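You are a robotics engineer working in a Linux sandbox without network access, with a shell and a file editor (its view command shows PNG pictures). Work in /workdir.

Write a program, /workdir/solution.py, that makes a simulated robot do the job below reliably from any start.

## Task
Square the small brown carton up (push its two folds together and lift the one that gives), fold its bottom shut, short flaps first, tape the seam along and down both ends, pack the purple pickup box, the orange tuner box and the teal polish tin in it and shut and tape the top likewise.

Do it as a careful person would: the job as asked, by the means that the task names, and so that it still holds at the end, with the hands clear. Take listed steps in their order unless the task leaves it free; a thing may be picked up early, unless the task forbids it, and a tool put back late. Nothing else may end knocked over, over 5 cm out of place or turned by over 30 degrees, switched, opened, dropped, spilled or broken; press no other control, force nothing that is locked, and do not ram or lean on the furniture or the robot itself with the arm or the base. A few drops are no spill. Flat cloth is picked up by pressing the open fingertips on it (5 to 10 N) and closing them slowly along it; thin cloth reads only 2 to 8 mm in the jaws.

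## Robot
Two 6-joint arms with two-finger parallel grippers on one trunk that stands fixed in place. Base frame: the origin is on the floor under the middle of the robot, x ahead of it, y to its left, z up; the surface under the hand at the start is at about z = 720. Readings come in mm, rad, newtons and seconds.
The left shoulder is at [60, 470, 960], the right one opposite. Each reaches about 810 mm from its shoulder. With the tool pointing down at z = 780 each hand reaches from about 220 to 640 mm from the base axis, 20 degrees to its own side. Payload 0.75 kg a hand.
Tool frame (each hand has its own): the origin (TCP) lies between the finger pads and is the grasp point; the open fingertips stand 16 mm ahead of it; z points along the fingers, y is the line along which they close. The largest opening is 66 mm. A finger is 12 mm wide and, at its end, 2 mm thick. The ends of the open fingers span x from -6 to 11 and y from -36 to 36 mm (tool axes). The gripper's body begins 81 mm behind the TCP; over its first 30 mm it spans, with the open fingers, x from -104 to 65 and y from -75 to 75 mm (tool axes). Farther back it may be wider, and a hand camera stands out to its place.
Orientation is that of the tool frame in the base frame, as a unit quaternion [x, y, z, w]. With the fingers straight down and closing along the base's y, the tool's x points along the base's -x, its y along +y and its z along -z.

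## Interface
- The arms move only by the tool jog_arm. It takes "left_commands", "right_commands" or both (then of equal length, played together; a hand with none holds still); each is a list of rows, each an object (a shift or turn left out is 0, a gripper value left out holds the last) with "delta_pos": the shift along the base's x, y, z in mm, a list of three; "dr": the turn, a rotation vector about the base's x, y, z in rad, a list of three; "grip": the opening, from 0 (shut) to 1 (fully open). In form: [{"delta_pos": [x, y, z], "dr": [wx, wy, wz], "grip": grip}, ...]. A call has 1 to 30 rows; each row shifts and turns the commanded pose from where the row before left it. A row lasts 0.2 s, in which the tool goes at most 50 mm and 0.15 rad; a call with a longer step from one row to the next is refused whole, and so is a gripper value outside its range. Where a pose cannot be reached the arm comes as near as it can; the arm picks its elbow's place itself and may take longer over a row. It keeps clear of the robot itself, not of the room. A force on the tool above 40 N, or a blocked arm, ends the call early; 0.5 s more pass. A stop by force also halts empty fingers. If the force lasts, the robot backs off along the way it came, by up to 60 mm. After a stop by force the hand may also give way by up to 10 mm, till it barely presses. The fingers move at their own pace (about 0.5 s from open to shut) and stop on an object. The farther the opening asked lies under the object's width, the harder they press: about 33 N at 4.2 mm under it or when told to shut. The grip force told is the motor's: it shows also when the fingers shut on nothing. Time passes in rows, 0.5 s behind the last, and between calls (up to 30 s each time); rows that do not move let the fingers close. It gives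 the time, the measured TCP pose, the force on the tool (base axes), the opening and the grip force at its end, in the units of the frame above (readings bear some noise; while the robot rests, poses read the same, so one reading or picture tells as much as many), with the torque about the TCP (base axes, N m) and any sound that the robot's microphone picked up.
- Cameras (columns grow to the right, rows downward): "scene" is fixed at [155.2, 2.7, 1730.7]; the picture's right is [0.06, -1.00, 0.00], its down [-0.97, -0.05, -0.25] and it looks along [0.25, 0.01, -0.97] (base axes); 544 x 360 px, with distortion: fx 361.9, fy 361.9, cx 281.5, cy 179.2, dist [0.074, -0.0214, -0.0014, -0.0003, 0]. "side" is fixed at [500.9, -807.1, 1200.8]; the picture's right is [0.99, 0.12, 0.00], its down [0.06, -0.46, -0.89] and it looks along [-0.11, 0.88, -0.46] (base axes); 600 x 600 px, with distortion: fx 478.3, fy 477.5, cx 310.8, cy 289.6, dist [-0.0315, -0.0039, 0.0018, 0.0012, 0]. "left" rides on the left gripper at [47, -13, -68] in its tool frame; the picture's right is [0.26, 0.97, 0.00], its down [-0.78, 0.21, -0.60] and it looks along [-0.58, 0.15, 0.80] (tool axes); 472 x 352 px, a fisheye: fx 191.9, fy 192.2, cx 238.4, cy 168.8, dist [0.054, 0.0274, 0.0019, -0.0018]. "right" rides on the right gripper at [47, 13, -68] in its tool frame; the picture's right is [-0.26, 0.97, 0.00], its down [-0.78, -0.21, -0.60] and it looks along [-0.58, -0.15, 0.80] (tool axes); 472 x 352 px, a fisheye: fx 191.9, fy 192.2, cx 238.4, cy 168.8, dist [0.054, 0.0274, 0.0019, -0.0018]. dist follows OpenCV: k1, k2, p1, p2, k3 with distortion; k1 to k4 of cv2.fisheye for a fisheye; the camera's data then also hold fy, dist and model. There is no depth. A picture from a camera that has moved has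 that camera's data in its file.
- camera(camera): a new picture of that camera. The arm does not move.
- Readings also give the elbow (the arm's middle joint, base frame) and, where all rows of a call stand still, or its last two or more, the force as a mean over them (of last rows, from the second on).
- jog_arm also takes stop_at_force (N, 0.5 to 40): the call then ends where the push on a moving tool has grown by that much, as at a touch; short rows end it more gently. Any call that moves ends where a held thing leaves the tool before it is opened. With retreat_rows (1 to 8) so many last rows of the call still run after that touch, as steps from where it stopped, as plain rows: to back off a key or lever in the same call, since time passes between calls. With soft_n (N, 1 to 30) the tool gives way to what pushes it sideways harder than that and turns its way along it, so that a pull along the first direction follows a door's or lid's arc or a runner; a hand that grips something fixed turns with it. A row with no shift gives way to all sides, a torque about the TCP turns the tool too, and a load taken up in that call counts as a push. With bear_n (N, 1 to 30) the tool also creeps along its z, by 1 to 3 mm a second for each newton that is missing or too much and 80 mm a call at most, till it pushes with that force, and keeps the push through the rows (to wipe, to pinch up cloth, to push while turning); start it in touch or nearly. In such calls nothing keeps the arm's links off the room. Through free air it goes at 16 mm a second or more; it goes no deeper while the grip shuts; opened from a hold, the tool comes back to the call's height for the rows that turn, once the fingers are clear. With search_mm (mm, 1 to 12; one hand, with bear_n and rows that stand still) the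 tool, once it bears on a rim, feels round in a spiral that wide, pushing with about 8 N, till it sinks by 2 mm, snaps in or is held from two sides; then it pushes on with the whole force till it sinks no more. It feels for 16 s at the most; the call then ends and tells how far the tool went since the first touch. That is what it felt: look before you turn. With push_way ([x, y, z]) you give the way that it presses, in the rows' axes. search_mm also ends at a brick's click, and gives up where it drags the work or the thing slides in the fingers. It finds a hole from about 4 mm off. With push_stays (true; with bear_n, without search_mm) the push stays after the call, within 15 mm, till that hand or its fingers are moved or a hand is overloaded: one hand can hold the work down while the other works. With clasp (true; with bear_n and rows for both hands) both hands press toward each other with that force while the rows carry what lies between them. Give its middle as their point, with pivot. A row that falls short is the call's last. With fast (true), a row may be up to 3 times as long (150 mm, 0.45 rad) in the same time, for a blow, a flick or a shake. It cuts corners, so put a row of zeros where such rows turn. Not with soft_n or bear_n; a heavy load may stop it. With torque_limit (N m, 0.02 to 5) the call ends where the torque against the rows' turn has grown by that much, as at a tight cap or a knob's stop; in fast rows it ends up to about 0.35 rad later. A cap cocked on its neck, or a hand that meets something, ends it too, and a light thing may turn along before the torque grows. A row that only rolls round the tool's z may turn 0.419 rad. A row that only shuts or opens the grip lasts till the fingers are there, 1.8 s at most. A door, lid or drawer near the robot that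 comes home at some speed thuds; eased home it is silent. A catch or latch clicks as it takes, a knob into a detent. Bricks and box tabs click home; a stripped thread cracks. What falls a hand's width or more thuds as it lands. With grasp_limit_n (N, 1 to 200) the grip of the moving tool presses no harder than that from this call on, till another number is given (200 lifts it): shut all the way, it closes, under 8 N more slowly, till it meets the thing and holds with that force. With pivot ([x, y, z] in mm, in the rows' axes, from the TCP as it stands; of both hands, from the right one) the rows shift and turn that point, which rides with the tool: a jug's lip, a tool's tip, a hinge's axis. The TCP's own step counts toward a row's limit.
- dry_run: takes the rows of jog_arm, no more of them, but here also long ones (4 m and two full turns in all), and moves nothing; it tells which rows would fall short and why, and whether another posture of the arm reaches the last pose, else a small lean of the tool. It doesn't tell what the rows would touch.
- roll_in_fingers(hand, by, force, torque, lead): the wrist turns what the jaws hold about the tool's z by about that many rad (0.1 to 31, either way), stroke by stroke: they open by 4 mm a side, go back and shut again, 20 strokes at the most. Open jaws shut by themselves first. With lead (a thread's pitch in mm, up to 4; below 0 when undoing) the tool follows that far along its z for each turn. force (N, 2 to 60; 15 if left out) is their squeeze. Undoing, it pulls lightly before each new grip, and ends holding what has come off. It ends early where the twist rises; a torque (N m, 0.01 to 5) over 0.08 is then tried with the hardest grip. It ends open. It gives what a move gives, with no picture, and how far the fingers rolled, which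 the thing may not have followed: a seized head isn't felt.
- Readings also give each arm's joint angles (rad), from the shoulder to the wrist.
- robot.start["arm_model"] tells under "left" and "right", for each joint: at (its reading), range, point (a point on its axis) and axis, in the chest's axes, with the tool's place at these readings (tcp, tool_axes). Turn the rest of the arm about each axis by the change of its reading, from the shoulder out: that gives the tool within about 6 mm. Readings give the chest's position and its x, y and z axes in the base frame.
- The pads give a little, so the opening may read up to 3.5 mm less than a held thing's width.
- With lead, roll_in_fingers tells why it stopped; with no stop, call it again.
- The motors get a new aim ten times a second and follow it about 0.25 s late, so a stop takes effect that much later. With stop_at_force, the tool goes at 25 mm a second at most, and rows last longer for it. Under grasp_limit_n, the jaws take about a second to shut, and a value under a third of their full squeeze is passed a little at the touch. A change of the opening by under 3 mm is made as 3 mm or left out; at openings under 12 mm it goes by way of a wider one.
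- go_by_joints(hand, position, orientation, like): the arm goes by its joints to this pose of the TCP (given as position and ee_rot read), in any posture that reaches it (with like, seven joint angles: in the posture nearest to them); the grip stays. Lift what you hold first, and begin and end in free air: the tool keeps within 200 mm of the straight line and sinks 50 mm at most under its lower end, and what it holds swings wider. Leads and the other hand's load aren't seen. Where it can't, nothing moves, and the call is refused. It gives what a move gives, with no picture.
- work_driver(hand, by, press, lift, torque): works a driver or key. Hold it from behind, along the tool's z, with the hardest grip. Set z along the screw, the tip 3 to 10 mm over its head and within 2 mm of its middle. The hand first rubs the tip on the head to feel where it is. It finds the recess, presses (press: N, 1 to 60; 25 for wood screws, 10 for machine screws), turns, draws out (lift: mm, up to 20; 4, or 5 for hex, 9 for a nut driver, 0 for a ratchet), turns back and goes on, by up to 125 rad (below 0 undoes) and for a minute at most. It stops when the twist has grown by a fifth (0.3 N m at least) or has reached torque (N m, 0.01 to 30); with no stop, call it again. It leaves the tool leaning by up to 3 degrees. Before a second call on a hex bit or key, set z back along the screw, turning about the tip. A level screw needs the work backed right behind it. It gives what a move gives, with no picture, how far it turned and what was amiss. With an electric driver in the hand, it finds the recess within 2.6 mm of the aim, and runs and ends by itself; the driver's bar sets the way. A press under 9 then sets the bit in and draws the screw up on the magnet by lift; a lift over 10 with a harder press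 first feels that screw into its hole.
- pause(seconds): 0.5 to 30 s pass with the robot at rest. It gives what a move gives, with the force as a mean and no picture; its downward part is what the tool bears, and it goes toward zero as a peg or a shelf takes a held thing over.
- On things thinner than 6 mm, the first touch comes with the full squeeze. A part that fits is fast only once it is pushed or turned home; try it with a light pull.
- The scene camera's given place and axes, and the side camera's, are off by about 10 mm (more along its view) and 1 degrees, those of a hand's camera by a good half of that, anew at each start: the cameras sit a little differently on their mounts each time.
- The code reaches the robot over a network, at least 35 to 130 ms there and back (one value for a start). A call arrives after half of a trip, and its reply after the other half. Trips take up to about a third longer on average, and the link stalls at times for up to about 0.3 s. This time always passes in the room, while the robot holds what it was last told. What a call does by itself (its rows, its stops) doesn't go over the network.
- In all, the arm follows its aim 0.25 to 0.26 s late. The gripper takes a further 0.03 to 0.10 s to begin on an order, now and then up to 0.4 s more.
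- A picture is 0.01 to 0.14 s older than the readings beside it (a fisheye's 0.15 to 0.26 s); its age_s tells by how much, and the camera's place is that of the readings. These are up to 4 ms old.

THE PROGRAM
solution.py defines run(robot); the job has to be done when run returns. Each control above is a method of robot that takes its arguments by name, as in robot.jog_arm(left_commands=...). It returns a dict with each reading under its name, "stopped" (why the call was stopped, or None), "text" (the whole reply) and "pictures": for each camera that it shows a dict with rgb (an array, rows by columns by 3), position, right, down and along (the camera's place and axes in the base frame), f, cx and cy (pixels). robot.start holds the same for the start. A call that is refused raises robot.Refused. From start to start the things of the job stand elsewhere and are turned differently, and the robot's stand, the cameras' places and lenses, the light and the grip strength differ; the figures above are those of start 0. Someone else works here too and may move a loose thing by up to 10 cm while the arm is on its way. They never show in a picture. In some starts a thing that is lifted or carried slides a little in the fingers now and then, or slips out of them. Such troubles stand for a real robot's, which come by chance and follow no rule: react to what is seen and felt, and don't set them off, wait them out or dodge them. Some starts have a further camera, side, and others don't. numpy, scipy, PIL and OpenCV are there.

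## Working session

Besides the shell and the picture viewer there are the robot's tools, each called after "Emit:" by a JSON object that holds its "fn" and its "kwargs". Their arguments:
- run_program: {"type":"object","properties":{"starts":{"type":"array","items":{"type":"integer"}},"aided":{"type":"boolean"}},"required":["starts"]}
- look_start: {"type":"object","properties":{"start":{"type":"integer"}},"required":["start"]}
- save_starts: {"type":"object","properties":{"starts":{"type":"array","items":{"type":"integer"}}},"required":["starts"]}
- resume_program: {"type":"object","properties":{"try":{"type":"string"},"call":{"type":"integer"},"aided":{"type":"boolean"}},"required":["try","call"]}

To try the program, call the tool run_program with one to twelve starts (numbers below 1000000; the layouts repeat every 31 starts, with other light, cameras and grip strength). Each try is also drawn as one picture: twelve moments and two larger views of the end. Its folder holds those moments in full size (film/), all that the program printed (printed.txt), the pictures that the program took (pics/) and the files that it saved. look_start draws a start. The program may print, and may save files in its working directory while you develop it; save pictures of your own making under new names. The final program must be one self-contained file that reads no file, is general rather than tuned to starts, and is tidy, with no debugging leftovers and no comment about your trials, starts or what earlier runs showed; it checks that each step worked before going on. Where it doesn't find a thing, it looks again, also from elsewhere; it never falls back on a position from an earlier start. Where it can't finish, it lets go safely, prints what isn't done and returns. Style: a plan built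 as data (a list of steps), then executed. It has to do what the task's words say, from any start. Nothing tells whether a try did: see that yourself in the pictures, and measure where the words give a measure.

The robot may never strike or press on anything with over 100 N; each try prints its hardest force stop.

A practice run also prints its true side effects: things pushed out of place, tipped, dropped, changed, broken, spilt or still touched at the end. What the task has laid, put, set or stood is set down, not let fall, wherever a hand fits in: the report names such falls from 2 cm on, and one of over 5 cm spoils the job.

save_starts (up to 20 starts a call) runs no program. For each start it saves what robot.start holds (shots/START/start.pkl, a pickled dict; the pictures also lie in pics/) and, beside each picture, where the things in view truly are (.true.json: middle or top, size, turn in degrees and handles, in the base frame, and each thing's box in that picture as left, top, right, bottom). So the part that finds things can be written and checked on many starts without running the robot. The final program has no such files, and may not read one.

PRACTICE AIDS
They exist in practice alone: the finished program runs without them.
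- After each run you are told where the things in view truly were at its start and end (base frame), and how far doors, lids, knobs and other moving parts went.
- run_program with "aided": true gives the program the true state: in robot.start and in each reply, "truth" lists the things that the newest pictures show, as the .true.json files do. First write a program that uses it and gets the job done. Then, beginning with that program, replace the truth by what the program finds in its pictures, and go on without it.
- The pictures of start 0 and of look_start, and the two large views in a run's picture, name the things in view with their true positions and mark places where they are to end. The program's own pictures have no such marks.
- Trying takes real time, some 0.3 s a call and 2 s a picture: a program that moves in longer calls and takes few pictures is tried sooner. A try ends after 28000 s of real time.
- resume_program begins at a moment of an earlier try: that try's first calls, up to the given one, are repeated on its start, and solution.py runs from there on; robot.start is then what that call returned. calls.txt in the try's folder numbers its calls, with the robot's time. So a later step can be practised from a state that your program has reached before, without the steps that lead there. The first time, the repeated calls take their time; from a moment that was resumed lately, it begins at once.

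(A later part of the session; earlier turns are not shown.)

View /workdir/view/m.png

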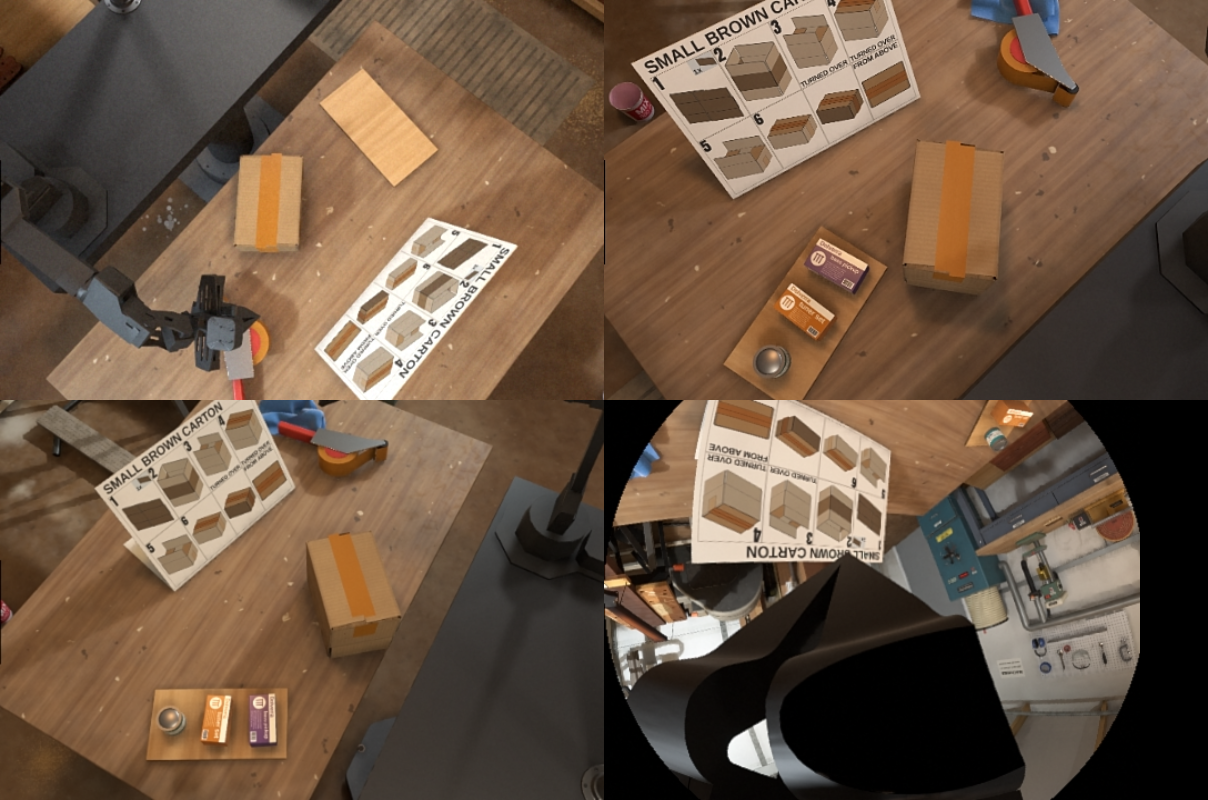

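```bash
cd /workdir; ls; wc -l src/*; cat mk.sh; cat dev/x.py; python3 tools/undef.py
```

```text
__pycache__
b.sh
bak_src_082
bak_src_083
build.sh
dev
mk.sh
pics
runs
shots
solution.py
src
src_bak_063
start0
tools
view
    90 src/a_geometry.py
   349 src/b_arm.py
   255 src/c_vision.py
   266 src/d_things.py
   249 src/e_sight.py
   218 src/f_job.py
   262 src/g_square.py
   195 src/h_flaps.py
   328 src/i_tape.py
   254 src/j_pack.py
    81 src/y_plan.py
   132 src/z_dev.py
  2679 total
#!/bin/bash
cd /workdir; cat src/[a-z]_*.py dev/x.py > solution.py; python3 -m py_compile solution.py
RETRY=1; ATTEMPTS=4
unused local i in in_step 141
unused local self in joints_near 239
unused local pose in joints_near 239
unused local elbow in bulk 250
unused local wrist in bulk 250
unused local points in clearance 258
unused local thick in clearance 258
unused local tcp in boxes 263
unused local tool in boxes 263
unused local first in send 318
unused local within in settle 365
unused local gap in swing 415
unused local k in fit 637
unused local share in fit 637
unused local pixels in locate 675
unused local views in rivals 727
unused local eye in outline 764
unused local self in rivals 774
unused local views in rivals 774
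unused local self in red_handle 805
unused local points in red_handle 805
unused local best in rivals 811
unused local self in paint 910
unused local eye in outline 913
unused local eye in outline_of 943
unused local score in sweep 1004
unused local points in sweep 1004
unused local stats in find_leaflet 1116
unused local arms in model 1158
unused local outline in model 1158
unused local before in calibrate 1179
unused local size in descend 1236
unused local but in resting 1266
unused local self in noted 1335
unused local what in noted 1335
unused local whole in raising 1443
unused local stroke in path 1646
unused local on_rim in forking 1738
unused local whole in carrying 1887
unused local hub in carrying 1887
unused local start in carrying 1887
unused local carton in turning 2169
unused local stance in turning 2169
unused local high in let_go_safely 2430
undefined SPY in log 2491
unused local s in persistent_id 2497
unused local s in persistent_load 2501
unused local n in true_carton 2524
unused local p in gauge 2548
unused local T in gauge 2548
undefined SPY in gauge 2548
undefined SPY in truth_of 2552
undefined SPY in sh 2560
undefined SPY in rs 2562
undefined SPY in true_gun 2575
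undefined SPY in rg 2577
undefined SPY in ri 2582
undefined SPY in noted 2586
undefined SPY in noted_trouble 2594
undefined SPY in run 2597
unused local t0 in run 2597
unused local T in run 2597
never used: ['RETRY', 'os', 'run']
members never used: ['persistent_id', 'persistent_load']
```

```bash
cd /workdir; cat src/y_plan.py src/z_dev.py
```

```text
# ---------------------------------------------------------------------------------------------------------------------
# The plan
# ---------------------------------------------------------------------------------------------------------------------
ATTEMPTS = 5
PLAN = [
    ('look round and calibrate', survey),
    ('square the carton up', square_up),
    ('stand it on end', stand_up),
    ('fold the short bottom flaps', fold_short_flaps),
    ('fold the long bottom flaps', fold_long_flaps),
    ('tape the bottom', tape),
    ('leave the gun where it was', straighten_gun),
    ('turn the carton over', turn_over),
    ('pack the purple box', pack, 'purple box'),
    ('pack the orange box', pack, 'orange box'),
    ('pack the tin', pack, 'tin'),
    ('fold the short top flaps', fold_short_flaps),
    ('fold the long top flaps', fold_long_flaps),
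    ('tape the top', tape),
    ('leave the gun where it was', straighten_gun),
]


def let_go_safely(job):
    """Put down what the hands hold, and draw them back the way their fingers point."""
    job.release(*job.hands)
    for hand in sorted(job.hands, key=lambda hand: bool(hand.held)):
        name = hand.holds
        if hand.held and hand.gap < 10:
            job.things[name] = hand.held.carried(hand.at).laid()
            job.let_go(hand, JAWS)
        elif name == 'gun' and hand.held:
            job.shift({hand: Z * max(0, job.carton.middle[2] + 110 - hand.at.point(hand.held.point(*Gun.ROLLER))[2])}, speed=60)
            put_gun_back(job)
        elif hand.held:
            high = max(hand.at.p[2], CARRYING)
            job.move({hand: [replace(pose, p=at_height(pose.p, high)) for pose in (hand.at, hand.source)]}, speed=100)
            set_down(job, hand, name, hand.source)
        elif name:
            job.let_go(hand, min(JAWS, hand.gap + 30))
        if hand.clearance(hand.joints[None], job.obstacles())[0] < 25:
            job.move({hand: [hand.goal.back(60), hand.goal.back(60) + Z * 50]}, speed=60)
        job.park(hand)


def find_carton(job):
    """Find the carton again, however far it stands open or its upper flaps are folded."""
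    carton = job.carton
    job.see('carton', carton, *([carton.sheared(shear) for shear in (2, 30, 55, 80)] if carton.lying else
                                [carton.bent(long, short, long, short) for long, short in ((0, 0), (0, 54), (52, 87), (90, 90))]))


def attempt(job, what, do, *arguments):
    """Do a step, and after any trouble look afresh and try again. False if it cannot be done."""
    for number in range(ATTEMPTS):
        try:
            if number and 'carton' in job.things:
                find_carton(job)
            do(job, *arguments)
            return True
        except Exception as trouble:
            print(f'{what}: {trouble}')
            job.noted_trouble(trouble)
        for _ in range(3):
            try:
                let_go_safely(job)
                break
            except Exception as trouble:
                print(f'letting go: {trouble}')
    return False


def run(robot):
    job = Job(robot)
    for number, step in enumerate(PLAN):
        if not attempt(job, *step):
            print('Not done: ' + '; '.join(what for what, *_ in PLAN[number:]))
            return
    print('The carton is packed, shut and taped.')


# ===== development harness =====
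import builtins, glob, io, os, pickle, time, traceback
np.set_printoptions(precision=1, suppress=True, linewidth=200)
def log(*a):
    t = ' '.join(str(np.round(x, 1)) if isinstance(x, (float, np.floating)) else str(x) for x in a)
    t = re.sub(r'\s+', ' ', t).replace('[ ', '[').replace(' ]', ']'); t = re.sub(r'\.([\] ])', r'\1', t).replace('-0 ', '0 ').replace('-0]', '0]')
    with open('log.txt', 'a') as f: builtins.print(SPY.n, t, file=f)
print = log
class _P(pickle.Pickler):
    def persistent_id(s, o):
        if isinstance(o, Spy): return 'robot'
        if isinstance(o, type) and globals().get(o.__name__) is o: return o.__name__
class _U(pickle.Unpickler):
    def persistent_load(s, i): return globals().get('SPY') if i == 'robot' else globals()[i]
def dumps(o): f = io.BytesIO(); _P(f).dump(o); return f.getvalue()
def loads(b): return _U(io.BytesIO(b)).load()
class Spy:
    def __init__(s, robot): s.r, s.n, s.truth, s.start, s.Refused, s.job, s.shots = robot, 0, {}, robot.start, robot.Refused, None, []; s.take(robot.start)
    def take(s, r):
        for t in r.get('truth') or []:
            k = t['name'].replace('small brown ', ''); old = s.truth.get(k)
            if old and 'centre' in t and not k.startswith(('carton', 'red')) and norm(vec(*t['centre']) - old['centre']) > 12 and not any(h.holds for h in s.job.hands): s.moved = getattr(s, 'moved', []) + [(s.n, k)]
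            s.truth[k] = dict(t, n=s.n)
    def __getattr__(s, name):
        if name not in ('jog_arm', 'camera', 'pause', 'go_by_joints'): raise AttributeError(name)
        def call(**k):
            try: r = getattr(s.r, name)(**k)
            except s.Refused as e: s.n += 1; log('  REFUSED', name, str(e)[:150]); raise
            s.n += 1; s.take(r)
            extra = [l for l in r['text'].split('\n') if l and not l.startswith(('clock', 'left_', 'right_', 'chest', 'left joints', 'right joints', 'stops so far', 'stopped in'))]
            if name != 'camera' and (extra or r['stopped'] and 'as was asked' not in r['stopped']): log('  !', (r['stopped'] or '')[:110], ' '.join(extra)[:160])
            if name == 'camera' and s.job:
                pickle.dump((r['pictures'][k['camera']], s.truth, dumps(s.job.hands)), open('s%04d_%s.pkl' % (s.n, k['camera']), 'wb'))
            return r
        return call
NAMES = {'carton': 'carton', 'board': 'order board', 'purple box': 'purple pickup box', 'orange box': 'orange tuner box', 'tin': 'teal polish tin', 'gun': 'red tape gun'}
def true_carton(T, shear=90, still=False):
    ALL = T
    T = {k[7:]: t for k, t in T.items() if k.startswith('carton ') and 'pivot' in t}
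    n = max(t.get('n', 0) for t in T.values()); T = {k: t for k, t in T.items() if t.get('n', 0) == n or still}
    th = [180 - t['now'] if k == 'back wall' else t['now'] for k, t in T.items() if k.endswith('wall')]
    m = Carton(vec(0, 0, 0), np.eye(3), th[0] if th else shear, np.zeros((2, 4))); A, B = [], []; g = m.slant; o = np.cross(g, Z)
    for k, t in T.items():
        w = k.split()
        if w[1] == 'wall': p, ax = m.at(*{'right': (1, -1), 'back': (1, 1), 'left': (-1, 1)}[w[0]]), Z
        else:
            e = 1 if w[1] == 'bottom' else -1; m.bends[(e + 1) // 2, ['front', 'right', 'back', 'left'].index(w[0])] = t['now']
            p, ax = {'front': (m.at(0, -1, e * 50.5) - Y * 1.7, -X), 'back': (m.at(0, 1, e * 50.5) + Y * 1.7, X), 'right': (m.at(1, 0, e * 47) + o * 1.7, -g), 'left': (m.at(-1, 0, e * 47) - o * 1.7, g)}[w[0]]; ax = ax * e
        A += [p - ax * 30, p + ax * 30]; B += [vec(*t['pivot']) - vec(*t['axis']) * 30, vec(*t['pivot']) + vec(*t['axis']) * 30]
    A, B = np.array(A), np.array(B)
    if np.linalg.svd(A - A.mean(0))[1][1] < 10: return true_carton(ALL, shear, True) if not still else m
    R = Rotation.align_vectors(B - B.mean(0), A - A.mean(0))[0].as_matrix()
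    if abs(R[2, 2]) > 0.7 and R[:, 0] @ heading(-55) < 0: return Carton(B.mean(0) - R @ A.mean(0), R * (-1, -1, 1), m.shear, np.roll(m.bends, 2, 1))
    return Carton(B.mean(0) - R @ A.mean(0), R, m.shear, m.bends)
def true_things(t):
    out = {'carton': true_carton(t, still=True)}
    for k, o in {**goods(), 'board': Block(vec(0, 0, TABLE + 4.5), np.eye(3), vec(150, 290, 9), 'any'), 'gun': Gun(vec(0, 0, TABLE + 29), np.eye(3))}.items():
        if NAMES[k] in t: out[k] = o.placed(vec(*t[NAMES[k]]['centre']), t[NAMES[k]]['yaw'])
    return out

def gauge(job, p=None):
    if not hasattr(job, 'shift0'):
        T = true_things(SPY.truth); ks = [k for k in ('carton', 'board') if k in T]; job.shift0 = np.mean([(job.things[k].middle - T[k].middle) * (1, 1, 0) for k in ks[:1]], 0)
    return job.shift0
def truth_of(job, name):
    if name == 'carton': t = true_carton(SPY.truth, job.carton.shear)
    else:
        T = SPY.truth[NAMES[name]]; t = job.things[name].placed(vec(*T['centre']), T['yaw']); t.middle[2] = T['centre'][2]; t.tilt = T['tilt']
    t.middle = t.middle + getattr(job, 'shift0', 0); return t
def told(c):
    tip = np.degrees(np.arccos(np.abs(c.axes[2]).max()))
    return 'C%s d%.0f%s th%.0f%s' % (c.middle.round().astype(int), c.yaw, ' tip%.0f' % tip if tip > 1.5 else '', c.shear, ''.join(' %s%s' % (n, b.round().astype(int)) for n, b in zip('TB', c.bends) if np.abs(b).max() > 2.5 and b.min() < 87))
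def sh(job, tag='', *hands):
    log(tag, *['%s e%s f%s%s' % (h.name[0], (h.at.p - h.goal.p).round(), h.force.round(), ' o%.0f' % h.gap if h.gap < 65 else '') for h in hands], told(truth_of(job, 'carton')) if SPY.truth else '')
def rs(job, tag):
    if not SPY.truth: return
    c = truth_of(job, 'carton'); way = unit(at_height(job.carton.axes[:, 0], 0)); F = np.array([way, Z]); o = []
    P = [c.at(a, b) for a in (-1, 1) for b in (-1, 1)]; pair = max((P[0], P[3]), (P[1], P[2]), key=lambda p: norm(p[0] - p[1]) * (1 if c.shear < 90 else -1)); pair = sorted(pair, key=lambda p: p @ way)
    for h, p in zip(job.hands, pair): o += [h.name[0], 'tip%s e%s f%s' % ((F @ (h.at.point(TIP_HIGH) - p)).round(), (F @ h.miss).round(), (F @ h.force).round())]
    log(tag, *o, 'z', np.sort([p[2] - TABLE for p in P])[:2].round(), 'near %.0f' % (pair[0][2] - TABLE), 'th%.0f' % c.shear, 'x%.0f' % (job.left.miss @ np.cross(Z, way)))
def gun_true(t, guess):
    from scipy.optimize import least_squares
    c = vec(*t['centre']); hv = vec(*t['handles'][0]) - c
    def res(r):
        R = guess @ rotation(r); u = R[:, 0]
        return np.r_[R @ vec(-93.8, -18.2, 0) - hv, np.degrees(np.arccos(np.clip(R[2, 2], -1, 1))) - t['tilt'], 2 * np.hypot(u[0], u[1]) * wrap(azimuth(u) - t['yaw']), (np.abs(R[2]) @ vec(307, 125, 58) - np.diff(t['foot_top_z'])) / 2, r / 100]
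    return Gun(c, guess @ rotation(least_squares(res, np.zeros(3)).x))
def true_gun(job):
    h = job.right; g = gun_true(SPY.truth['red tape gun'], (h.held.carried(h.at) if h.held else job.things.get('gun', job.gun_home)).axes); return replace(g, middle=g.middle + job.shift0)
def rg(job, tag):
    if not SPY.truth: return log(tag)
    h = job.right; g = true_gun(job); c = truth_of(job, 'carton'); T = -at_height(c.axes[:, 0], 0); F = np.array([T, np.cross(T, Z), Z]); r = F @ (g.point(*Gun.ROLLER) - c.middle - Z * 52.3); G = g.within(h.at)
    e = turn_between(held_gun(PITCH).axes, G.axes) @ G.axes
    log(re.sub(r'\.\d+|,', '', str(tag)), 'R%s L%.0f t%.0f y%.0f' % (r.round(), np.degrees(np.arctan2(-g.axes[:, 0] @ T, -g.axes[2, 0])), np.degrees(g.axes[2, 2]), np.degrees(g.axes[:, 2] @ T)), 'in', (G.point(*Gun.GRIP) @ G.axes).round(), e.round(), 'e%s f%s o%.0f' % ((F @ h.miss).round(), (F @ h.force).round(), h.gap), 'C%s d%.0f' % (c.middle[:2].round(), c.yaw), c.bends[c.upper_end, ::2].round() if c.bends[c.upper_end, ::2].min() < 88 else '')
def ri(job, tag, h, name):
    if not SPY.truth: return log(tag)
    t = SPY.truth[NAMES[name]]; c = truth_of(job, 'carton'); m = vec(*t['centre']) + job.shift0; F = turn(Z, c.yaw)
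    log(tag, h.name[0], 'e%s f%s o%.0f' % (h.miss.round(), h.force.round(), h.gap), 'in', (h.at.R.T @ (m - h.at.p)).round(), 'C', ((m - c.middle) @ F).round()[:2], 'z', t['foot_top_z'], 'tilt', t['tilt'], 'dy%.0f' % wrap(t['yaw'] - azimuth(h.at.R[:, 1]) + 90, 180), 'C%s d%.0f' % (c.middle[:2].round(), c.yaw), '' if t['n'] == SPY.n else 'old')
def noted(job, name, found, result):
    if not SPY.truth or name != 'carton' and NAMES[name] not in SPY.truth: return log('  look', name, 'm%.2f n%d' % (result.match, result.count), told(found) if name == 'carton' else found.middle.round())
    if not hasattr(job, 'shift0'): return
    if name == 'gun' and job.right.held:
        t = true_gun(job); return log('  look gun m%.2f n%d' % (result.match, result.count), 'roller err', ((found.point(*Gun.ROLLER) - t.point(*Gun.ROLLER)) @ t.axes).round(), (turn_between(t.axes, found.axes) @ t.axes).round())
    t = truth_of(job, name); e = np.r_[(found.middle - t.middle)[:2], 0 if name == 'tin' else wrap(found.yaw - t.yaw, 180)]
    log('  look', name[:6], 'm%.2f n%d' % (result.match, result.count), 'err', e.round(), *(('th%.0f' % (found.shear - t.shear), '' if t.lying else (found.bends - t.bends)[t.upper_end].round(), told(t)) if name == 'carton' else ()))
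Job.noted = noted
def noted_trouble(job, e):
    log('TROUBLE', '' if isinstance(e, Trouble) else 'CRASH ' + repr(e), [(f.name, f.lineno) for f in traceback.extract_tb(e.__traceback__)[1:5]], getattr(SPY, 'moved', '')); job.views(*job.hands); sh(job, '', *job.hands)
Job.noted_trouble = noted_trouble
def run(robot):
    global SPY
    SPY = Spy(robot); job = SPY.job = Job(SPY); first = 0; marks = {}
    for f in glob.glob('/workdir/runs/%s/marks.pkl' % globals().get('RESUME', 'none')):
        for n, (k, blob, truth) in pickle.load(open(f, 'rb')).items():
            old = loads(blob)
            if abs(old.reply['clock'] - robot.start['clock']) < 3 and all(norm(h.reading.p - g.reading.p) < 1 for h, g in zip(old.hands, job.hands)) and n:
                SPY.n, first, SPY.job, SPY.truth = n, k, old, {**truth, **{k: dict(t, n=n) for k, t in SPY.truth.items()}}; marks = {m: v for m, v in pickle.load(open(f, 'rb')).items() if m <= n}; log('resumed', f, k)
    job = SPY.job
    try:
        for k, (what, do, *arguments) in list(enumerate(PLAN))[first:globals().get('LAST')]:
            job.reply = {key: v for key, v in job.reply.items() if key != 'pictures'}; marks[SPY.n] = (k, dumps(job), dict(SPY.truth)); pickle.dump(marks, open('marks.pkl', 'wb'))
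            t0 = time.process_time(); log('==', k, what, 't%d' % job.reply['clock'])
            if not globals().get('RETRY'): do(job, *arguments)
            elif not attempt(job, what, do, *arguments): raise Trouble('gave up')
            if k == 0 and SPY.truth:
                T = true_things(SPY.truth); gauge(job); log('  gauge', job.shift0, *[n[0] + str(np.r_[(t.middle - T[n].middle - job.shift0)[:2], 0 if n == 'tin' else wrap(t.yaw - T[n].yaw, 180)].round()) for n, t in job.things.items() if n in T])
        job.reply = {key: v for key, v in job.reply.items() if key != 'pictures'}; marks[SPY.n] = (k + 1, dumps(job), dict(SPY.truth)); pickle.dump(marks, open('marks.pkl', 'wb'))
        log('== end t%d cpu%d' % (job.reply['clock'], time.process_time()), getattr(SPY, 'moved', ''))
    except Exception as e:
        log('FAILED', repr(e) if isinstance(e, Trouble) else traceback.format_exc()[-500:], [(f.name, f.lineno) for f in traceback.extract_tb(e.__traceback__)[2:5]], getattr(SPY, 'moved', '')); job.views(*job.hands); sh(job, '', *job.hands)
```

```bash
cd /workdir; ./mk.sh; cat tools/first.sh; ls runs | tail -3
```

```text
#!/bin/bash
# for each start of the newest run (or run $1): the last step reached and the first troubles
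cd /workdir; N=${1:-$(ls runs | tail -1 | cut -d_ -f1)}
for R in runs/${N}_*; do echo "# $R: $(grep -E '^[0-9]+ == ' $R/log.txt | tail -1 | cut -c1-90)"; grep -E -m${M:-4} -B${B:-0} "TROUBLE|REFUSED|thud|Traceback|^[0-9]+ (letting|[a-z ]+: )" $R/log.txt | grep -v "^--" | cut -c1-${W:-200}; done
083_start61
083_start62
083_start66
```

Emit:
{"fn": "run_program", "kwargs": {"starts": [67,68,69,70,71,72,73,74,75,76,77,78], "aided": true}}

```text
start 67: the program ran to its end; ended at 1241 s after 725 calls; force stops 0; side effects: none; picture: runs/084_start67/film.png
truly, at the start (base frame, mm): small brown carton middle [304.0, -135.0, 722.0], turned -76.0 degrees; purple pickup box middle [299.0, 251.0, 749.0], turned 19.0 degrees; small brown carton inside top [261.0, -145.0, 793.0], turned -76.0 degrees; orange tuner box middle [326.0, 160.0, 751.0], turned 12.0 degrees; teal polish tin middle [353.0, 69.0, 754.0], turned 16.0 degrees; small brown carton back top flap middle [421.0, -250.0, 731.0], turned to 0.0 degrees (shut 90.0, open 0.0); small brown carton back wall middle [337.0, -271.0, 731.0], turned to 178.0 degrees (shut 90.0, open 0.0); small brown carton front top flap middle [388.0, -115.0, 722.0], turned to 0.0 degrees (shut 90.0, open 0.0); small brown carton left top flap middle [376.0, -81.0, 728.0], turned to 0.0 degrees (shut 90.0, open 0.0); small brown carton left wall middle [296.0, -101.0, 728.0], turned to 2.0 degrees (shut 90.0, open 0.0); small brown carton right wall middle [345.0, -305.0, 724.0], turned to 2.0 degrees (shut 90.0, open 0.0); small brown carton back bottom flap middle [253.0, -291.0, 731.0], turned to 0.0 degrees (shut 90.0, open 0.0); small brown carton front bottom flap middle [220.0, -155.0, 722.0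], turned to 0.0 degrees (shut 90.0, open 0.0); small brown carton left bottom flap middle [215.0, -120.0, 728.0], turned to 0.0 degrees (shut 90.0, open 0.0); order board middle [326.0, 160.0, 724.0], turned 16.0 degrees; red tape gun middle [376.0, -459.0, 749.0], turned -19.0 degrees
truly, at the end (base frame, mm): small brown carton middle [366.0, -256.0, 772.0], turned 128.0 degrees; purple pickup box middle [459.0, -245.0, 747.0], turned 36.0 degrees; small brown carton inside top [423.0, -212.0, 728.0], turned 128.0 degrees; orange tuner box middle [326.0, 160.0, 751.0], turned 12.0 degrees; teal polish tin middle [353.0, 69.0, 754.0], turned 16.0 degrees; red tape gun middle [374.0, -560.0, 749.0], turned -32.0 degrees; small brown carton front top flap middle [365.0, -257.0, 859.0], turned to -1.0 degrees (shut 90.0, open 0.0); small brown carton left top flap middle [486.0, -294.0, 855.0], turned to 0.1 degrees (shut 90.0, open 0.0); small brown carton left wall middle [486.0, -294.0, 772.0], turned to 87.3 degrees (shut 90.0, open 0.0)
truly, parts that move: small brown carton back top flap turns from 90 (shut) to 0 (open) degrees: 0 at the start, -1.1 to 2.1 on the way, 0.2 at the end; small brown carton back wall turns from 90 (shut) to 0 (open) degrees: 178 at the start, 45 to 178 on the way, 92.7 at the end; small brown carton front top flap turns from 90 (shut) to 0 (open) degrees: 0 at the start, -1 to 6 on the way, -1 at the end; small brown carton left top flap turns from 90 (shut) to 0 (open) degrees: 0 at the start, 0 to 0.3 on the way, 0.1 at the end; small brown carton left wall turns from 90 (shut) to 0 (open) degrees: 2 at the start, 2 to 135 on the way, 87.3 at the end; small brown carton right wall turns from 90 (shut) to 0 (open) degrees: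 2 at the start, 2 to 135 on the way, 87.3 at the end; small brown carton back bottom flap turns from 90 (shut) to 0 (open) degrees: 0 at the start, -0.5 to 90.3 on the way, 90.1 at the end; small brown carton front bottom flap turns from 90 (shut) to 0 (open) degrees: 0 at the start, 0 to 90.4 on the way, 90.1 at the end

start 68: the program ran to its end; ended at 1705 s after 937 calls; force stops 0; side effects: none; picture: runs/084_start68/film.png
truly, at the start (base frame, mm): small brown carton middle [307.0, -4.0, 722.0], turned -53.0 degrees; purple pickup box middle [401.0, 432.0, 749.0], turned 6.0 degrees; small brown carton inside top [271.0, -31.0, 793.0], turned -53.0 degrees; orange tuner box middle [406.0, 337.0, 751.0], turned -1.0 degrees; teal polish tin middle [411.0, 242.0, 754.0], turned 3.0 degrees; order board middle [406.0, 337.0, 724.0], turned 3.0 degrees; small brown carton back wall middle [391.0, -115.0, 731.0], turned to 178.0 degrees (shut 90.0, open 0.0); small brown carton left wall middle [285.0, 24.0, 728.0], turned to 2.0 degrees (shut 90.0, open 0.0); small brown carton back top flap middle [460.0, -63.0, 731.0], turned to 0.0 degrees (shut 90.0, open 0.0); small brown carton back bottom flap middle [322.0, -168.0, 731.0], turned to 0.0 degrees (shut 90.0, open 0.0); small brown carton front top flap middle [375.0, 48.0, 722.0], turned to 0.0 degrees (shut 90.0, open 0.0); small brown carton front bottom flap middle [238.0, -56.0, 722.0], turned to 0.0 degrees (shut 90.0, open 0.0); small brown carton right wall middle [412.0, -144.0, 724.0], turned to 2.0 degrees (shut 90.0, open 0.0); small brown carton left top flap middle [351.0, 74.0, 728.0], turned to 0.0 degrees (shut 90.0, open 0.0); small brown carton left bottom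 flap middle [220.0, -26.0, 728.0], turned to 0.0 degrees (shut 90.0, open 0.0); small brown carton right top flap middle [478.0, -94.0, 724.0], turned to -0.0 degrees (shut 90.0, open 0.0)
truly, at the end (base frame, mm): small brown carton middle [326.0, -195.0, 772.0], turned 127.0 degrees; red tape gun middle [398.0, -392.0, 749.0], turned -15.0 degrees; order board middle [406.0, 337.0, 724.0], turned 3.0 degrees
truly, parts that move: small brown carton back wall turns from 90 (shut) to 0 (open) degrees: 178 at the start, 45 to 178 on the way, 91.1 at the end; small brown carton left wall turns from 90 (shut) to 0 (open) degrees: 2 at the start, 2 to 135 on the way, 88.9 at the end; small brown carton back top flap turns from 90 (shut) to 0 (open) degrees: 0 at the start, -0.4 to 90.3 on the way, 90.3 at the end; small brown carton back bottom flap turns from 90 (shut) to 0 (open) degrees: 0 at the start, -1 to 90.3 on the way, 90 at the end; small brown carton front top flap turns from 90 (shut) to 0 (open) degrees: 0 at the start, -3.3 to 90.3 on the way, 90.2 at the end; small brown carton front bottom flap turns from 90 (shut) to 0 (open) degrees: 0 at the start, 0 to 90.4 on the way, 90 at the end; small brown carton right wall turns from 90 (shut) to 0 (open) degrees: 2 at the start, 2 to 135 on the way, 88.9 at the end; small brown carton left top flap turns from 90 (shut) to 0 (open) degrees: 0 at the start, -0.1 to 123.4 on the way, 90 at the end

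start 69: the program ran to its end; ended at 827 s after 413 calls; force stops 0; side effects: none; picture: runs/084_start69/film.png
truly, at the start (base frame, mm): small brown carton middle [420.0, -43.0, 722.0], turned -68.0 degrees; purple pickup box middle [468.0, 285.0, 749.0], turned 61.0 degrees; small brown carton inside top [378.0, -60.0, 793.0], turned -68.0 degrees; orange tuner box middle [549.0, 235.0, 751.0], turned 54.0 degrees; teal polish tin middle [629.0, 184.0, 754.0], turned 58.0 degrees; small brown carton left bottom flap middle [330.0, -41.0, 728.0], turned to 0.0 degrees (shut 90.0, open 0.0); small brown carton front bottom flap middle [340.0, -75.0, 722.0], turned to 0.0 degrees (shut 90.0, open 0.0); small brown carton left wall middle [406.0, -10.0, 728.0], turned to 2.0 degrees (shut 90.0, open 0.0); small brown carton back bottom flap middle [392.0, -205.0, 731.0], turned to 0.0 degrees (shut 90.0, open 0.0); small brown carton back wall middle [472.0, -173.0, 731.0], turned to 178.0 degrees (shut 90.0, open 0.0); small brown carton left top flap middle [483.0, 20.0, 728.0], turned to 0.0 degrees (shut 90.0, open 0.0); small brown carton right bottom flap middle [409.0, -236.0, 724.0], turned to -0.0 degrees (shut 90.0, open 0.0); small brown carton front top flap middle [500.0, -11.0, 722.0], turned to 0.0 degrees (shut 90.0, open 0.0); small brown carton right wall middle [485.0, -205.0, 724.0], turned to 2.0 degrees (shut 90.0, open 0.0); small brown carton back top flap middle [552.0, -140.0, 731.0], turned to 0.0 degrees (shut 90.0, open 0.0); small brown carton right top flap middle [562.0, -174.0, 724.0], turned to -0.0 degrees (shut 90.0, open 0.0)
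truly, at the end (base frame, mm): small brown carton middle [552.0, -267.0, 841.0], turned 153.0 degrees; purple pickup box middle [468.0, 285.0, 749.0], turned 61.0 degrees; small brown carton inside top [520.0, -331.0, 886.0], turned 153.0 degrees; orange tuner box middle [549.0, 235.0, 751.0], turned 54.0 degrees; teal polish tin middle [629.0, 184.0, 754.0], turned 58.0 degrees; small brown carton back bottom flap middle [497.0, -360.0, 892.0], turned to 90.4 degrees (shut 90.0, open 0.0); small brown carton back wall middle [481.0, -392.0, 841.0], turned to 92.8 degrees (shut 90.0, open 0.0); small brown carton right bottom flap middle [453.0, -299.0, 888.0], turned to 90.1 degrees (shut 90.0, open 0.0); small brown carton right wall middle [422.0, -281.0, 841.0], turned to 87.2 degrees (shut 90.0, open 0.0); small brown carton left bottom flap middle [581.0, -361.0, 888.0], turned to 90.2 degrees (shut 90.0, open 0.0); small brown carton front bottom flap middle [536.0, -299.0, 892.0], turned to 90.3 degrees (shut 90.0, open 0.0); small brown carton back top flap middle [481.0, -392.0, 755.0], turned to -0.0 degrees (shut 90.0, open 0.0)
truly, parts that move: small brown carton left bottom flap turns from 90 (shut) to 0 (open) degrees: 0 at the start, -3.7 to 124.7 on the way, 90.2 at the end; small brown carton front bottom flap turns from 90 (shut) to 0 (open) degrees: 0 at the start, 0 to 90.4 on the way, 90.3 at the end; small brown carton left wall turns from 90 (shut) to 0 (open) degrees: 2 at the start, 2 to 135 on the way, 87.2 at the end; small brown carton back bottom flap turns from 90 (shut) to 0 (open) degrees: 0 at the start, -1.8 to 90.4 on the way, 90.4 at the end; small brown carton back wall turns from 90 (shut) to 0 (open) degrees: 178 at the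 start, 45 to 178 on the way, 92.8 at the end; small brown carton left top flap turns from 90 (shut) to 0 (open) degrees: 0 at the start, 0 to 0.1 on the way, 0.1 at the end; small brown carton right bottom flap turns from 90 (shut) to 0 (open) degrees: -0 at the start, -5 to 121.7 on the way, 90.1 at the end; small brown carton front top flap turns from 90 (shut) to 0 (open) degrees: 0 at the start, -0.9 to 3 on the way, 0.7 at the end

start 70: the program ran to its end; ended at 1581 s after 906 calls; force stops 0; side effects: none; picture: runs/084_start70/film.png
truly, at the start (base frame, mm): small brown carton middle [357.0, -88.0, 722.0], turned -96.0 degrees; purple pickup box middle [477.0, 131.0, 749.0], turned -122.0 degrees; small brown carton inside top [313.0, -84.0, 793.0], turned -96.0 degrees; orange tuner box middle [399.0, 186.0, 751.0], turned -129.0 degrees; teal polish tin middle [322.0, 241.0, 754.0], turned -125.0 degrees; small brown carton back wall middle [342.0, -228.0, 731.0], turned to 178.0 degrees (shut 90.0, open 0.0); small brown carton back top flap middle [428.0, -237.0, 731.0], turned to 0.0 degrees (shut 90.0, open 0.0); small brown carton front top flap middle [443.0, -98.0, 722.0], turned to 0.0 degrees (shut 90.0, open 0.0); small brown carton left wall middle [361.0, -54.0, 728.0], turned to 2.0 degrees (shut 90.0, open 0.0); small brown carton left top flap middle [443.0, -62.0, 728.0], turned to 0.0 degrees (shut 90.0, open 0.0); small brown carton right wall middle [338.0, -263.0, 724.0], turned to 2.0 degrees (shut 90.0, open 0.0); small brown carton right top flap middle [420.0, -271.0, 724.0], turned to -0.0 degrees (shut 90.0, open 0.0); order board middle [399.0, 186.0, 724.0], turned -125.0 degrees; small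 brown carton back bottom flap middle [256.0, -218.0, 731.0], turned to 0.0 degrees (shut 90.0, open 0.0); small brown carton front bottom flap middle [271.0, -79.0, 722.0], turned to 0.0 degrees (shut 90.0, open 0.0); small brown carton left bottom flap middle [279.0, -45.0, 728.0], turned to 0.0 degrees (shut 90.0, open 0.0)
truly, at the end (base frame, mm): small brown carton middle [353.0, -169.0, 772.0], turned 127.0 degrees; small brown carton inside top [410.0, -126.0, 728.0], turned 127.0 degrees; red tape gun middle [382.0, -554.0, 749.0], turned -37.0 degrees
truly, parts that move: small brown carton back wall turns from 90 (shut) to 0 (open) degrees: 178 at the start, 45 to 178 on the way, 92.7 at the end; small brown carton back top flap turns from 90 (shut) to 0 (open) degrees: 0 at the start, -0.9 to 90.3 on the way, 90.3 at the end; small brown carton front top flap turns from 90 (shut) to 0 (open) degrees: 0 at the start, -2.5 to 90.3 on the way, 90 at the end; small brown carton left wall turns from 90 (shut) to 0 (open) degrees: 2 at the start, 2 to 135 on the way, 87.3 at the end; small brown carton left top flap turns from 90 (shut) to 0 (open) degrees: 0 at the start, -0.1 to 124.9 on the way, 90 at the end; small brown carton right wall turns from 90 (shut) to 0 (open) degrees: 2 at the start, 2 to 135 on the way, 87.3 at the end; small brown carton right top flap turns from 90 (shut) to 0 (open) degrees: -0 at the start, -1.7 to 114.1 on the way, 90 at the end; small brown carton back bottom flap turns from 90 (shut) to 0 (open) degrees: 0 at the start, -0.8 to 90.3 on the way, 90 at the end

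start 71: the program ran to its end; ended at 1619 s after 904 calls; force stops 0; side effects: none; picture: runs/084_start71/film.png
truly, at the start (base frame, mm): small brown carton middle [366.0, -120.0, 722.0], turned -85.0 degrees; purple pickup box middle [492.0, 91.0, 749.0], turned -171.0 degrees; small brown carton inside top [321.0, -124.0, 793.0], turned -85.0 degrees; orange tuner box middle [482.0, 185.0, 751.0], turned -178.0 degrees; teal polish tin middle [473.0, 280.0, 754.0], turned -174.0 degrees; order board middle [482.0, 185.0, 724.0], turned -174.0 degrees; small brown carton left wall middle [363.0, -85.0, 728.0], turned to 2.0 degrees (shut 90.0, open 0.0); small brown carton left bottom flap middle [281.0, -92.0, 728.0], turned to 0.0 degrees (shut 90.0, open 0.0); small brown carton front bottom flap middle [280.0, -127.0, 722.0], turned to 0.0 degrees (shut 90.0, open 0.0); small brown carton left top flap middle [445.0, -78.0, 728.0], turned to 0.0 degrees (shut 90.0, open 0.0); small brown carton front top flap middle [452.0, -113.0, 722.0], turned to 0.0 degrees (shut 90.0, open 0.0); small brown carton back wall middle [377.0, -259.0, 731.0], turned to 178.0 degrees (shut 90.0, open 0.0); small brown carton back bottom flap middle [291.0, -266.0, 731.0], turned to 0.0 degrees (shut 90.0, open 0.0); small brown carton back top flap middle [463.0, -252.0, 731.0], turned to 0.0 degrees (shut 90.0, open 0.0)
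truly, at the end (base frame, mm): small brown carton middle [338.0, -193.0, 772.0], turned 128.0 degrees; purple pickup box middle [441.0, -200.0, 747.0], turned -141.0 degrees; teal polish tin middle [411.0, -131.0, 748.0], turned 163.0 degrees; red tape gun middle [607.0, -618.0, 770.0], turned 126.0 degrees
truly, parts that move: small brown carton left wall turns from 90 (shut) to 0 (open) degrees: 2 at the start, 2 to 135 on the way, 87.3 at the end; small brown carton left bottom flap turns from 90 (shut) to 0 (open) degrees: 0 at the start, -3.9 to 124.1 on the way, 89.7 at the end; small brown carton front bottom flap turns from 90 (shut) to 0 (open) degrees: 0 at the start, 0 to 90.3 on the way, 90 at the end; small brown carton left top flap turns from 90 (shut) to 0 (open) degrees: 0 at the start, -0.3 to 124.4 on the way, 88.6 at the end; small brown carton front top flap turns from 90 (shut) to 0 (open) degrees: 0 at the start, -1.5 to 90.3 on the way, 51.7 at the end; small brown carton back wall turns from 90 (shut) to 0 (open) degrees: 178 at the start, 45 to 178 on the way, 92.7 at the end; small brown carton back bottom flap turns from 90 (shut) to 0 (open) degrees: 0 at the start, -1.4 to 90.3 on the way, 90 at the end; small brown carton back top flap turns from 90 (shut) to 0 (open) degrees: 0 at the start, -3.3 to 90.3 on the way, 51.7 at the end

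start 72: the program ran to its end; ended at 1686 s after 935 calls; force stops 0; side effects: none; picture: runs/084_start72/film.png
truly, at the start (base frame, mm): small brown carton middle [395.0, -124.0, 722.0], turned -119.0 degrees; purple pickup box middle [549.0, 118.0, 749.0], turned -113.0 degrees; small brown carton inside top [356.0, -102.0, 793.0], turned -119.0 degrees; orange tuner box middle [464.0, 160.0, 751.0], turned -120.0 degrees; teal polish tin middle [379.0, 202.0, 754.0], turned -116.0 degrees; small brown carton left bottom flap middle [340.0, -53.0, 728.0], turned to 0.0 degrees (shut 90.0, open 0.0); small brown carton front bottom flap middle [320.0, -82.0, 722.0], turned to 0.0 degrees (shut 90.0, open 0.0); small brown carton left wall middle [412.0, -93.0, 728.0], turned to 2.0 degrees (shut 90.0, open 0.0); small brown carton back bottom flap middle [252.0, -204.0, 731.0], turned to 0.0 degrees (shut 90.0, open 0.0); small brown carton back wall middle [328.0, -246.0, 731.0], turned to 178.0 degrees (shut 90.0, open 0.0); small brown carton right bottom flap middle [238.0, -237.0, 724.0], turned to -0.0 degrees (shut 90.0, open 0.0); small brown carton left top flap middle [484.0, -133.0, 728.0], turned to 0.0 degrees (shut 90.0, open 0.0); small brown carton front top flap middle [471.0, -166.0, 722.0], turned to 0.0 degrees (shut 90.0, open 0.0); small brown carton right wall middle [310.0, -277.0, 724.0], turned to 2.0 degrees (shut 90.0, open 0.0); order board middle [464.0, 160.0, 724.0], turned -116.0 degrees; small brown carton back top flap middle [403.0, -288.0, 731.0], turned to 0.0 degrees (shut 90.0, open 0.0)
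truly, at the end (base frame, mm): small brown carton middle [343.0, -195.0, 772.0], turned 127.0 degrees; red tape gun middle [445.0, -456.0, 749.0], turned -25.0 degrees
truly, parts that move: small brown carton left bottom flap turns from 90 (shut) to 0 (open) degrees: 0 at the start, -4 to 124.5 on the way, 89.7 at the end; small brown carton front bottom flap turns from 90 (shut) to 0 (open) degrees: 0 at the start, 0 to 90.4 on the way, 90 at the end; small brown carton left wall turns from 90 (shut) to 0 (open) degrees: 2 at the start, 2 to 135 on the way, 87.3 at the end; small brown carton back bottom flap turns from 90 (shut) to 0 (open) degrees: 0 at the start, -1.2 to 90.3 on the way, 90 at the end; small brown carton back wall turns from 90 (shut) to 0 (open) degrees: 178 at the start, 45 to 178 on the way, 92.7 at the end; small brown carton right bottom flap turns from 90 (shut) to 0 (open) degrees: -0 at the start, -5 to 122.3 on the way, 89.7 at the end; small brown carton left top flap turns from 90 (shut) to 0 (open) degrees: 0 at the start, 0 to 124.9 on the way, 90 at the end; small brown carton front top flap turns from 90 (shut) to 0 (open) degrees: 0 at the start, -1.9 to 90.3 on the way, 90.2 at the end

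start 73: the program crashed; ended at 42 s after 31 calls; force stops 0; side effects: none; picture: runs/084_start73/film.png
truly, at the start (base frame, mm): small brown carton middle [376.0, -41.0, 722.0], turned -98.0 degrees; purple pickup box middle [335.0, 240.0, 749.0], turned 86.0 degrees; small brown carton inside top [332.0, -35.0, 793.0], turned -98.0 degrees; orange tuner box middle [430.0, 228.0, 751.0], turned 79.0 degrees; teal polish tin middle [524.0, 216.0, 754.0], turned 83.0 degrees; small brown carton front bottom flap middle [290.0, -30.0, 722.0], turned to 0.0 degrees (shut 90.0, open 0.0); small brown carton left bottom flap middle [299.0, 5.0, 728.0], turned to 0.0 degrees (shut 90.0, open 0.0); small brown carton back bottom flap middle [271.0, -168.0, 731.0], turned to 0.0 degrees (shut 90.0, open 0.0); small brown carton left wall middle [381.0, -6.0, 728.0], turned to 2.0 degrees (shut 90.0, open 0.0); small brown carton back wall middle [357.0, -180.0, 731.0], turned to 178.0 degrees (shut 90.0, open 0.0); small brown carton left top flap middle [462.0, -18.0, 728.0], turned to 0.0 degrees (shut 90.0, open 0.0); small brown carton front top flap middle [461.0, -53.0, 722.0], turned to 0.0 degrees (shut 90.0, open 0.0); small brown carton back top flap middle [443.0, -192.0, 731.0], turned to 0.0 degrees (shut 90.0, open 0.0); order board middle [430.0, 228.0, 724.0], turned 83.0 degrees; red tape gun middle [381.0, -454.0, 749.0], turned 21.0 degrees
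truly, at the end (base frame, mm): small brown carton middle [376.0, -41.0, 722.0], turned -98.0 degrees; purple pickup box middle [335.0, 240.0, 749.0], turned 86.0 degrees; small brown carton inside top [332.0, -35.0, 793.0], turned -98.0 degrees; orange tuner box middle [430.0, 228.0, 751.0], turned 79.0 degrees; teal polish tin middle [524.0, 216.0, 754.0], turned 83.0 degrees; small brown carton back wall middle [357.0, -180.0, 731.0], turned to 178.0 degrees (shut 90.0, open 0.0); small brown carton back bottom flap middle [271.0, -168.0, 731.0], turned to 0.0 degrees (shut 90.0, open 0.0); small brown carton front bottom flap middle [290.0, -30.0, 722.0], turned to 0.0 degrees (shut 90.0, open 0.0); small brown carton left wall middle [381.0, -6.0, 728.0], turned to 2.0 degrees (shut 90.0, open 0.0); small brown carton left bottom flap middle [299.0, 5.0, 728.0], turned to 0.0 degrees (shut 90.0, open 0.0); small brown carton back top flap middle [443.0, -192.0, 731.0], turned to 0.0 degrees (shut 90.0, open 0.0); small brown carton front top flap middle [461.0, -53.0, 722.0], turned to 0.0 degrees (shut 90.0, open 0.0); small brown carton left top flap middle [462.0, -18.0, 728.0], turned to 0.0 degrees (shut 90.0, open 0.0); red tape gun middle [381.0, -454.0, 749.0], turned 21.0 degrees; order board middle [430.0, 228.0, 724.0], turned 83.0 degrees; carton leaflet middle [743.0, -69.0, 853.0], turned -96.0 degrees
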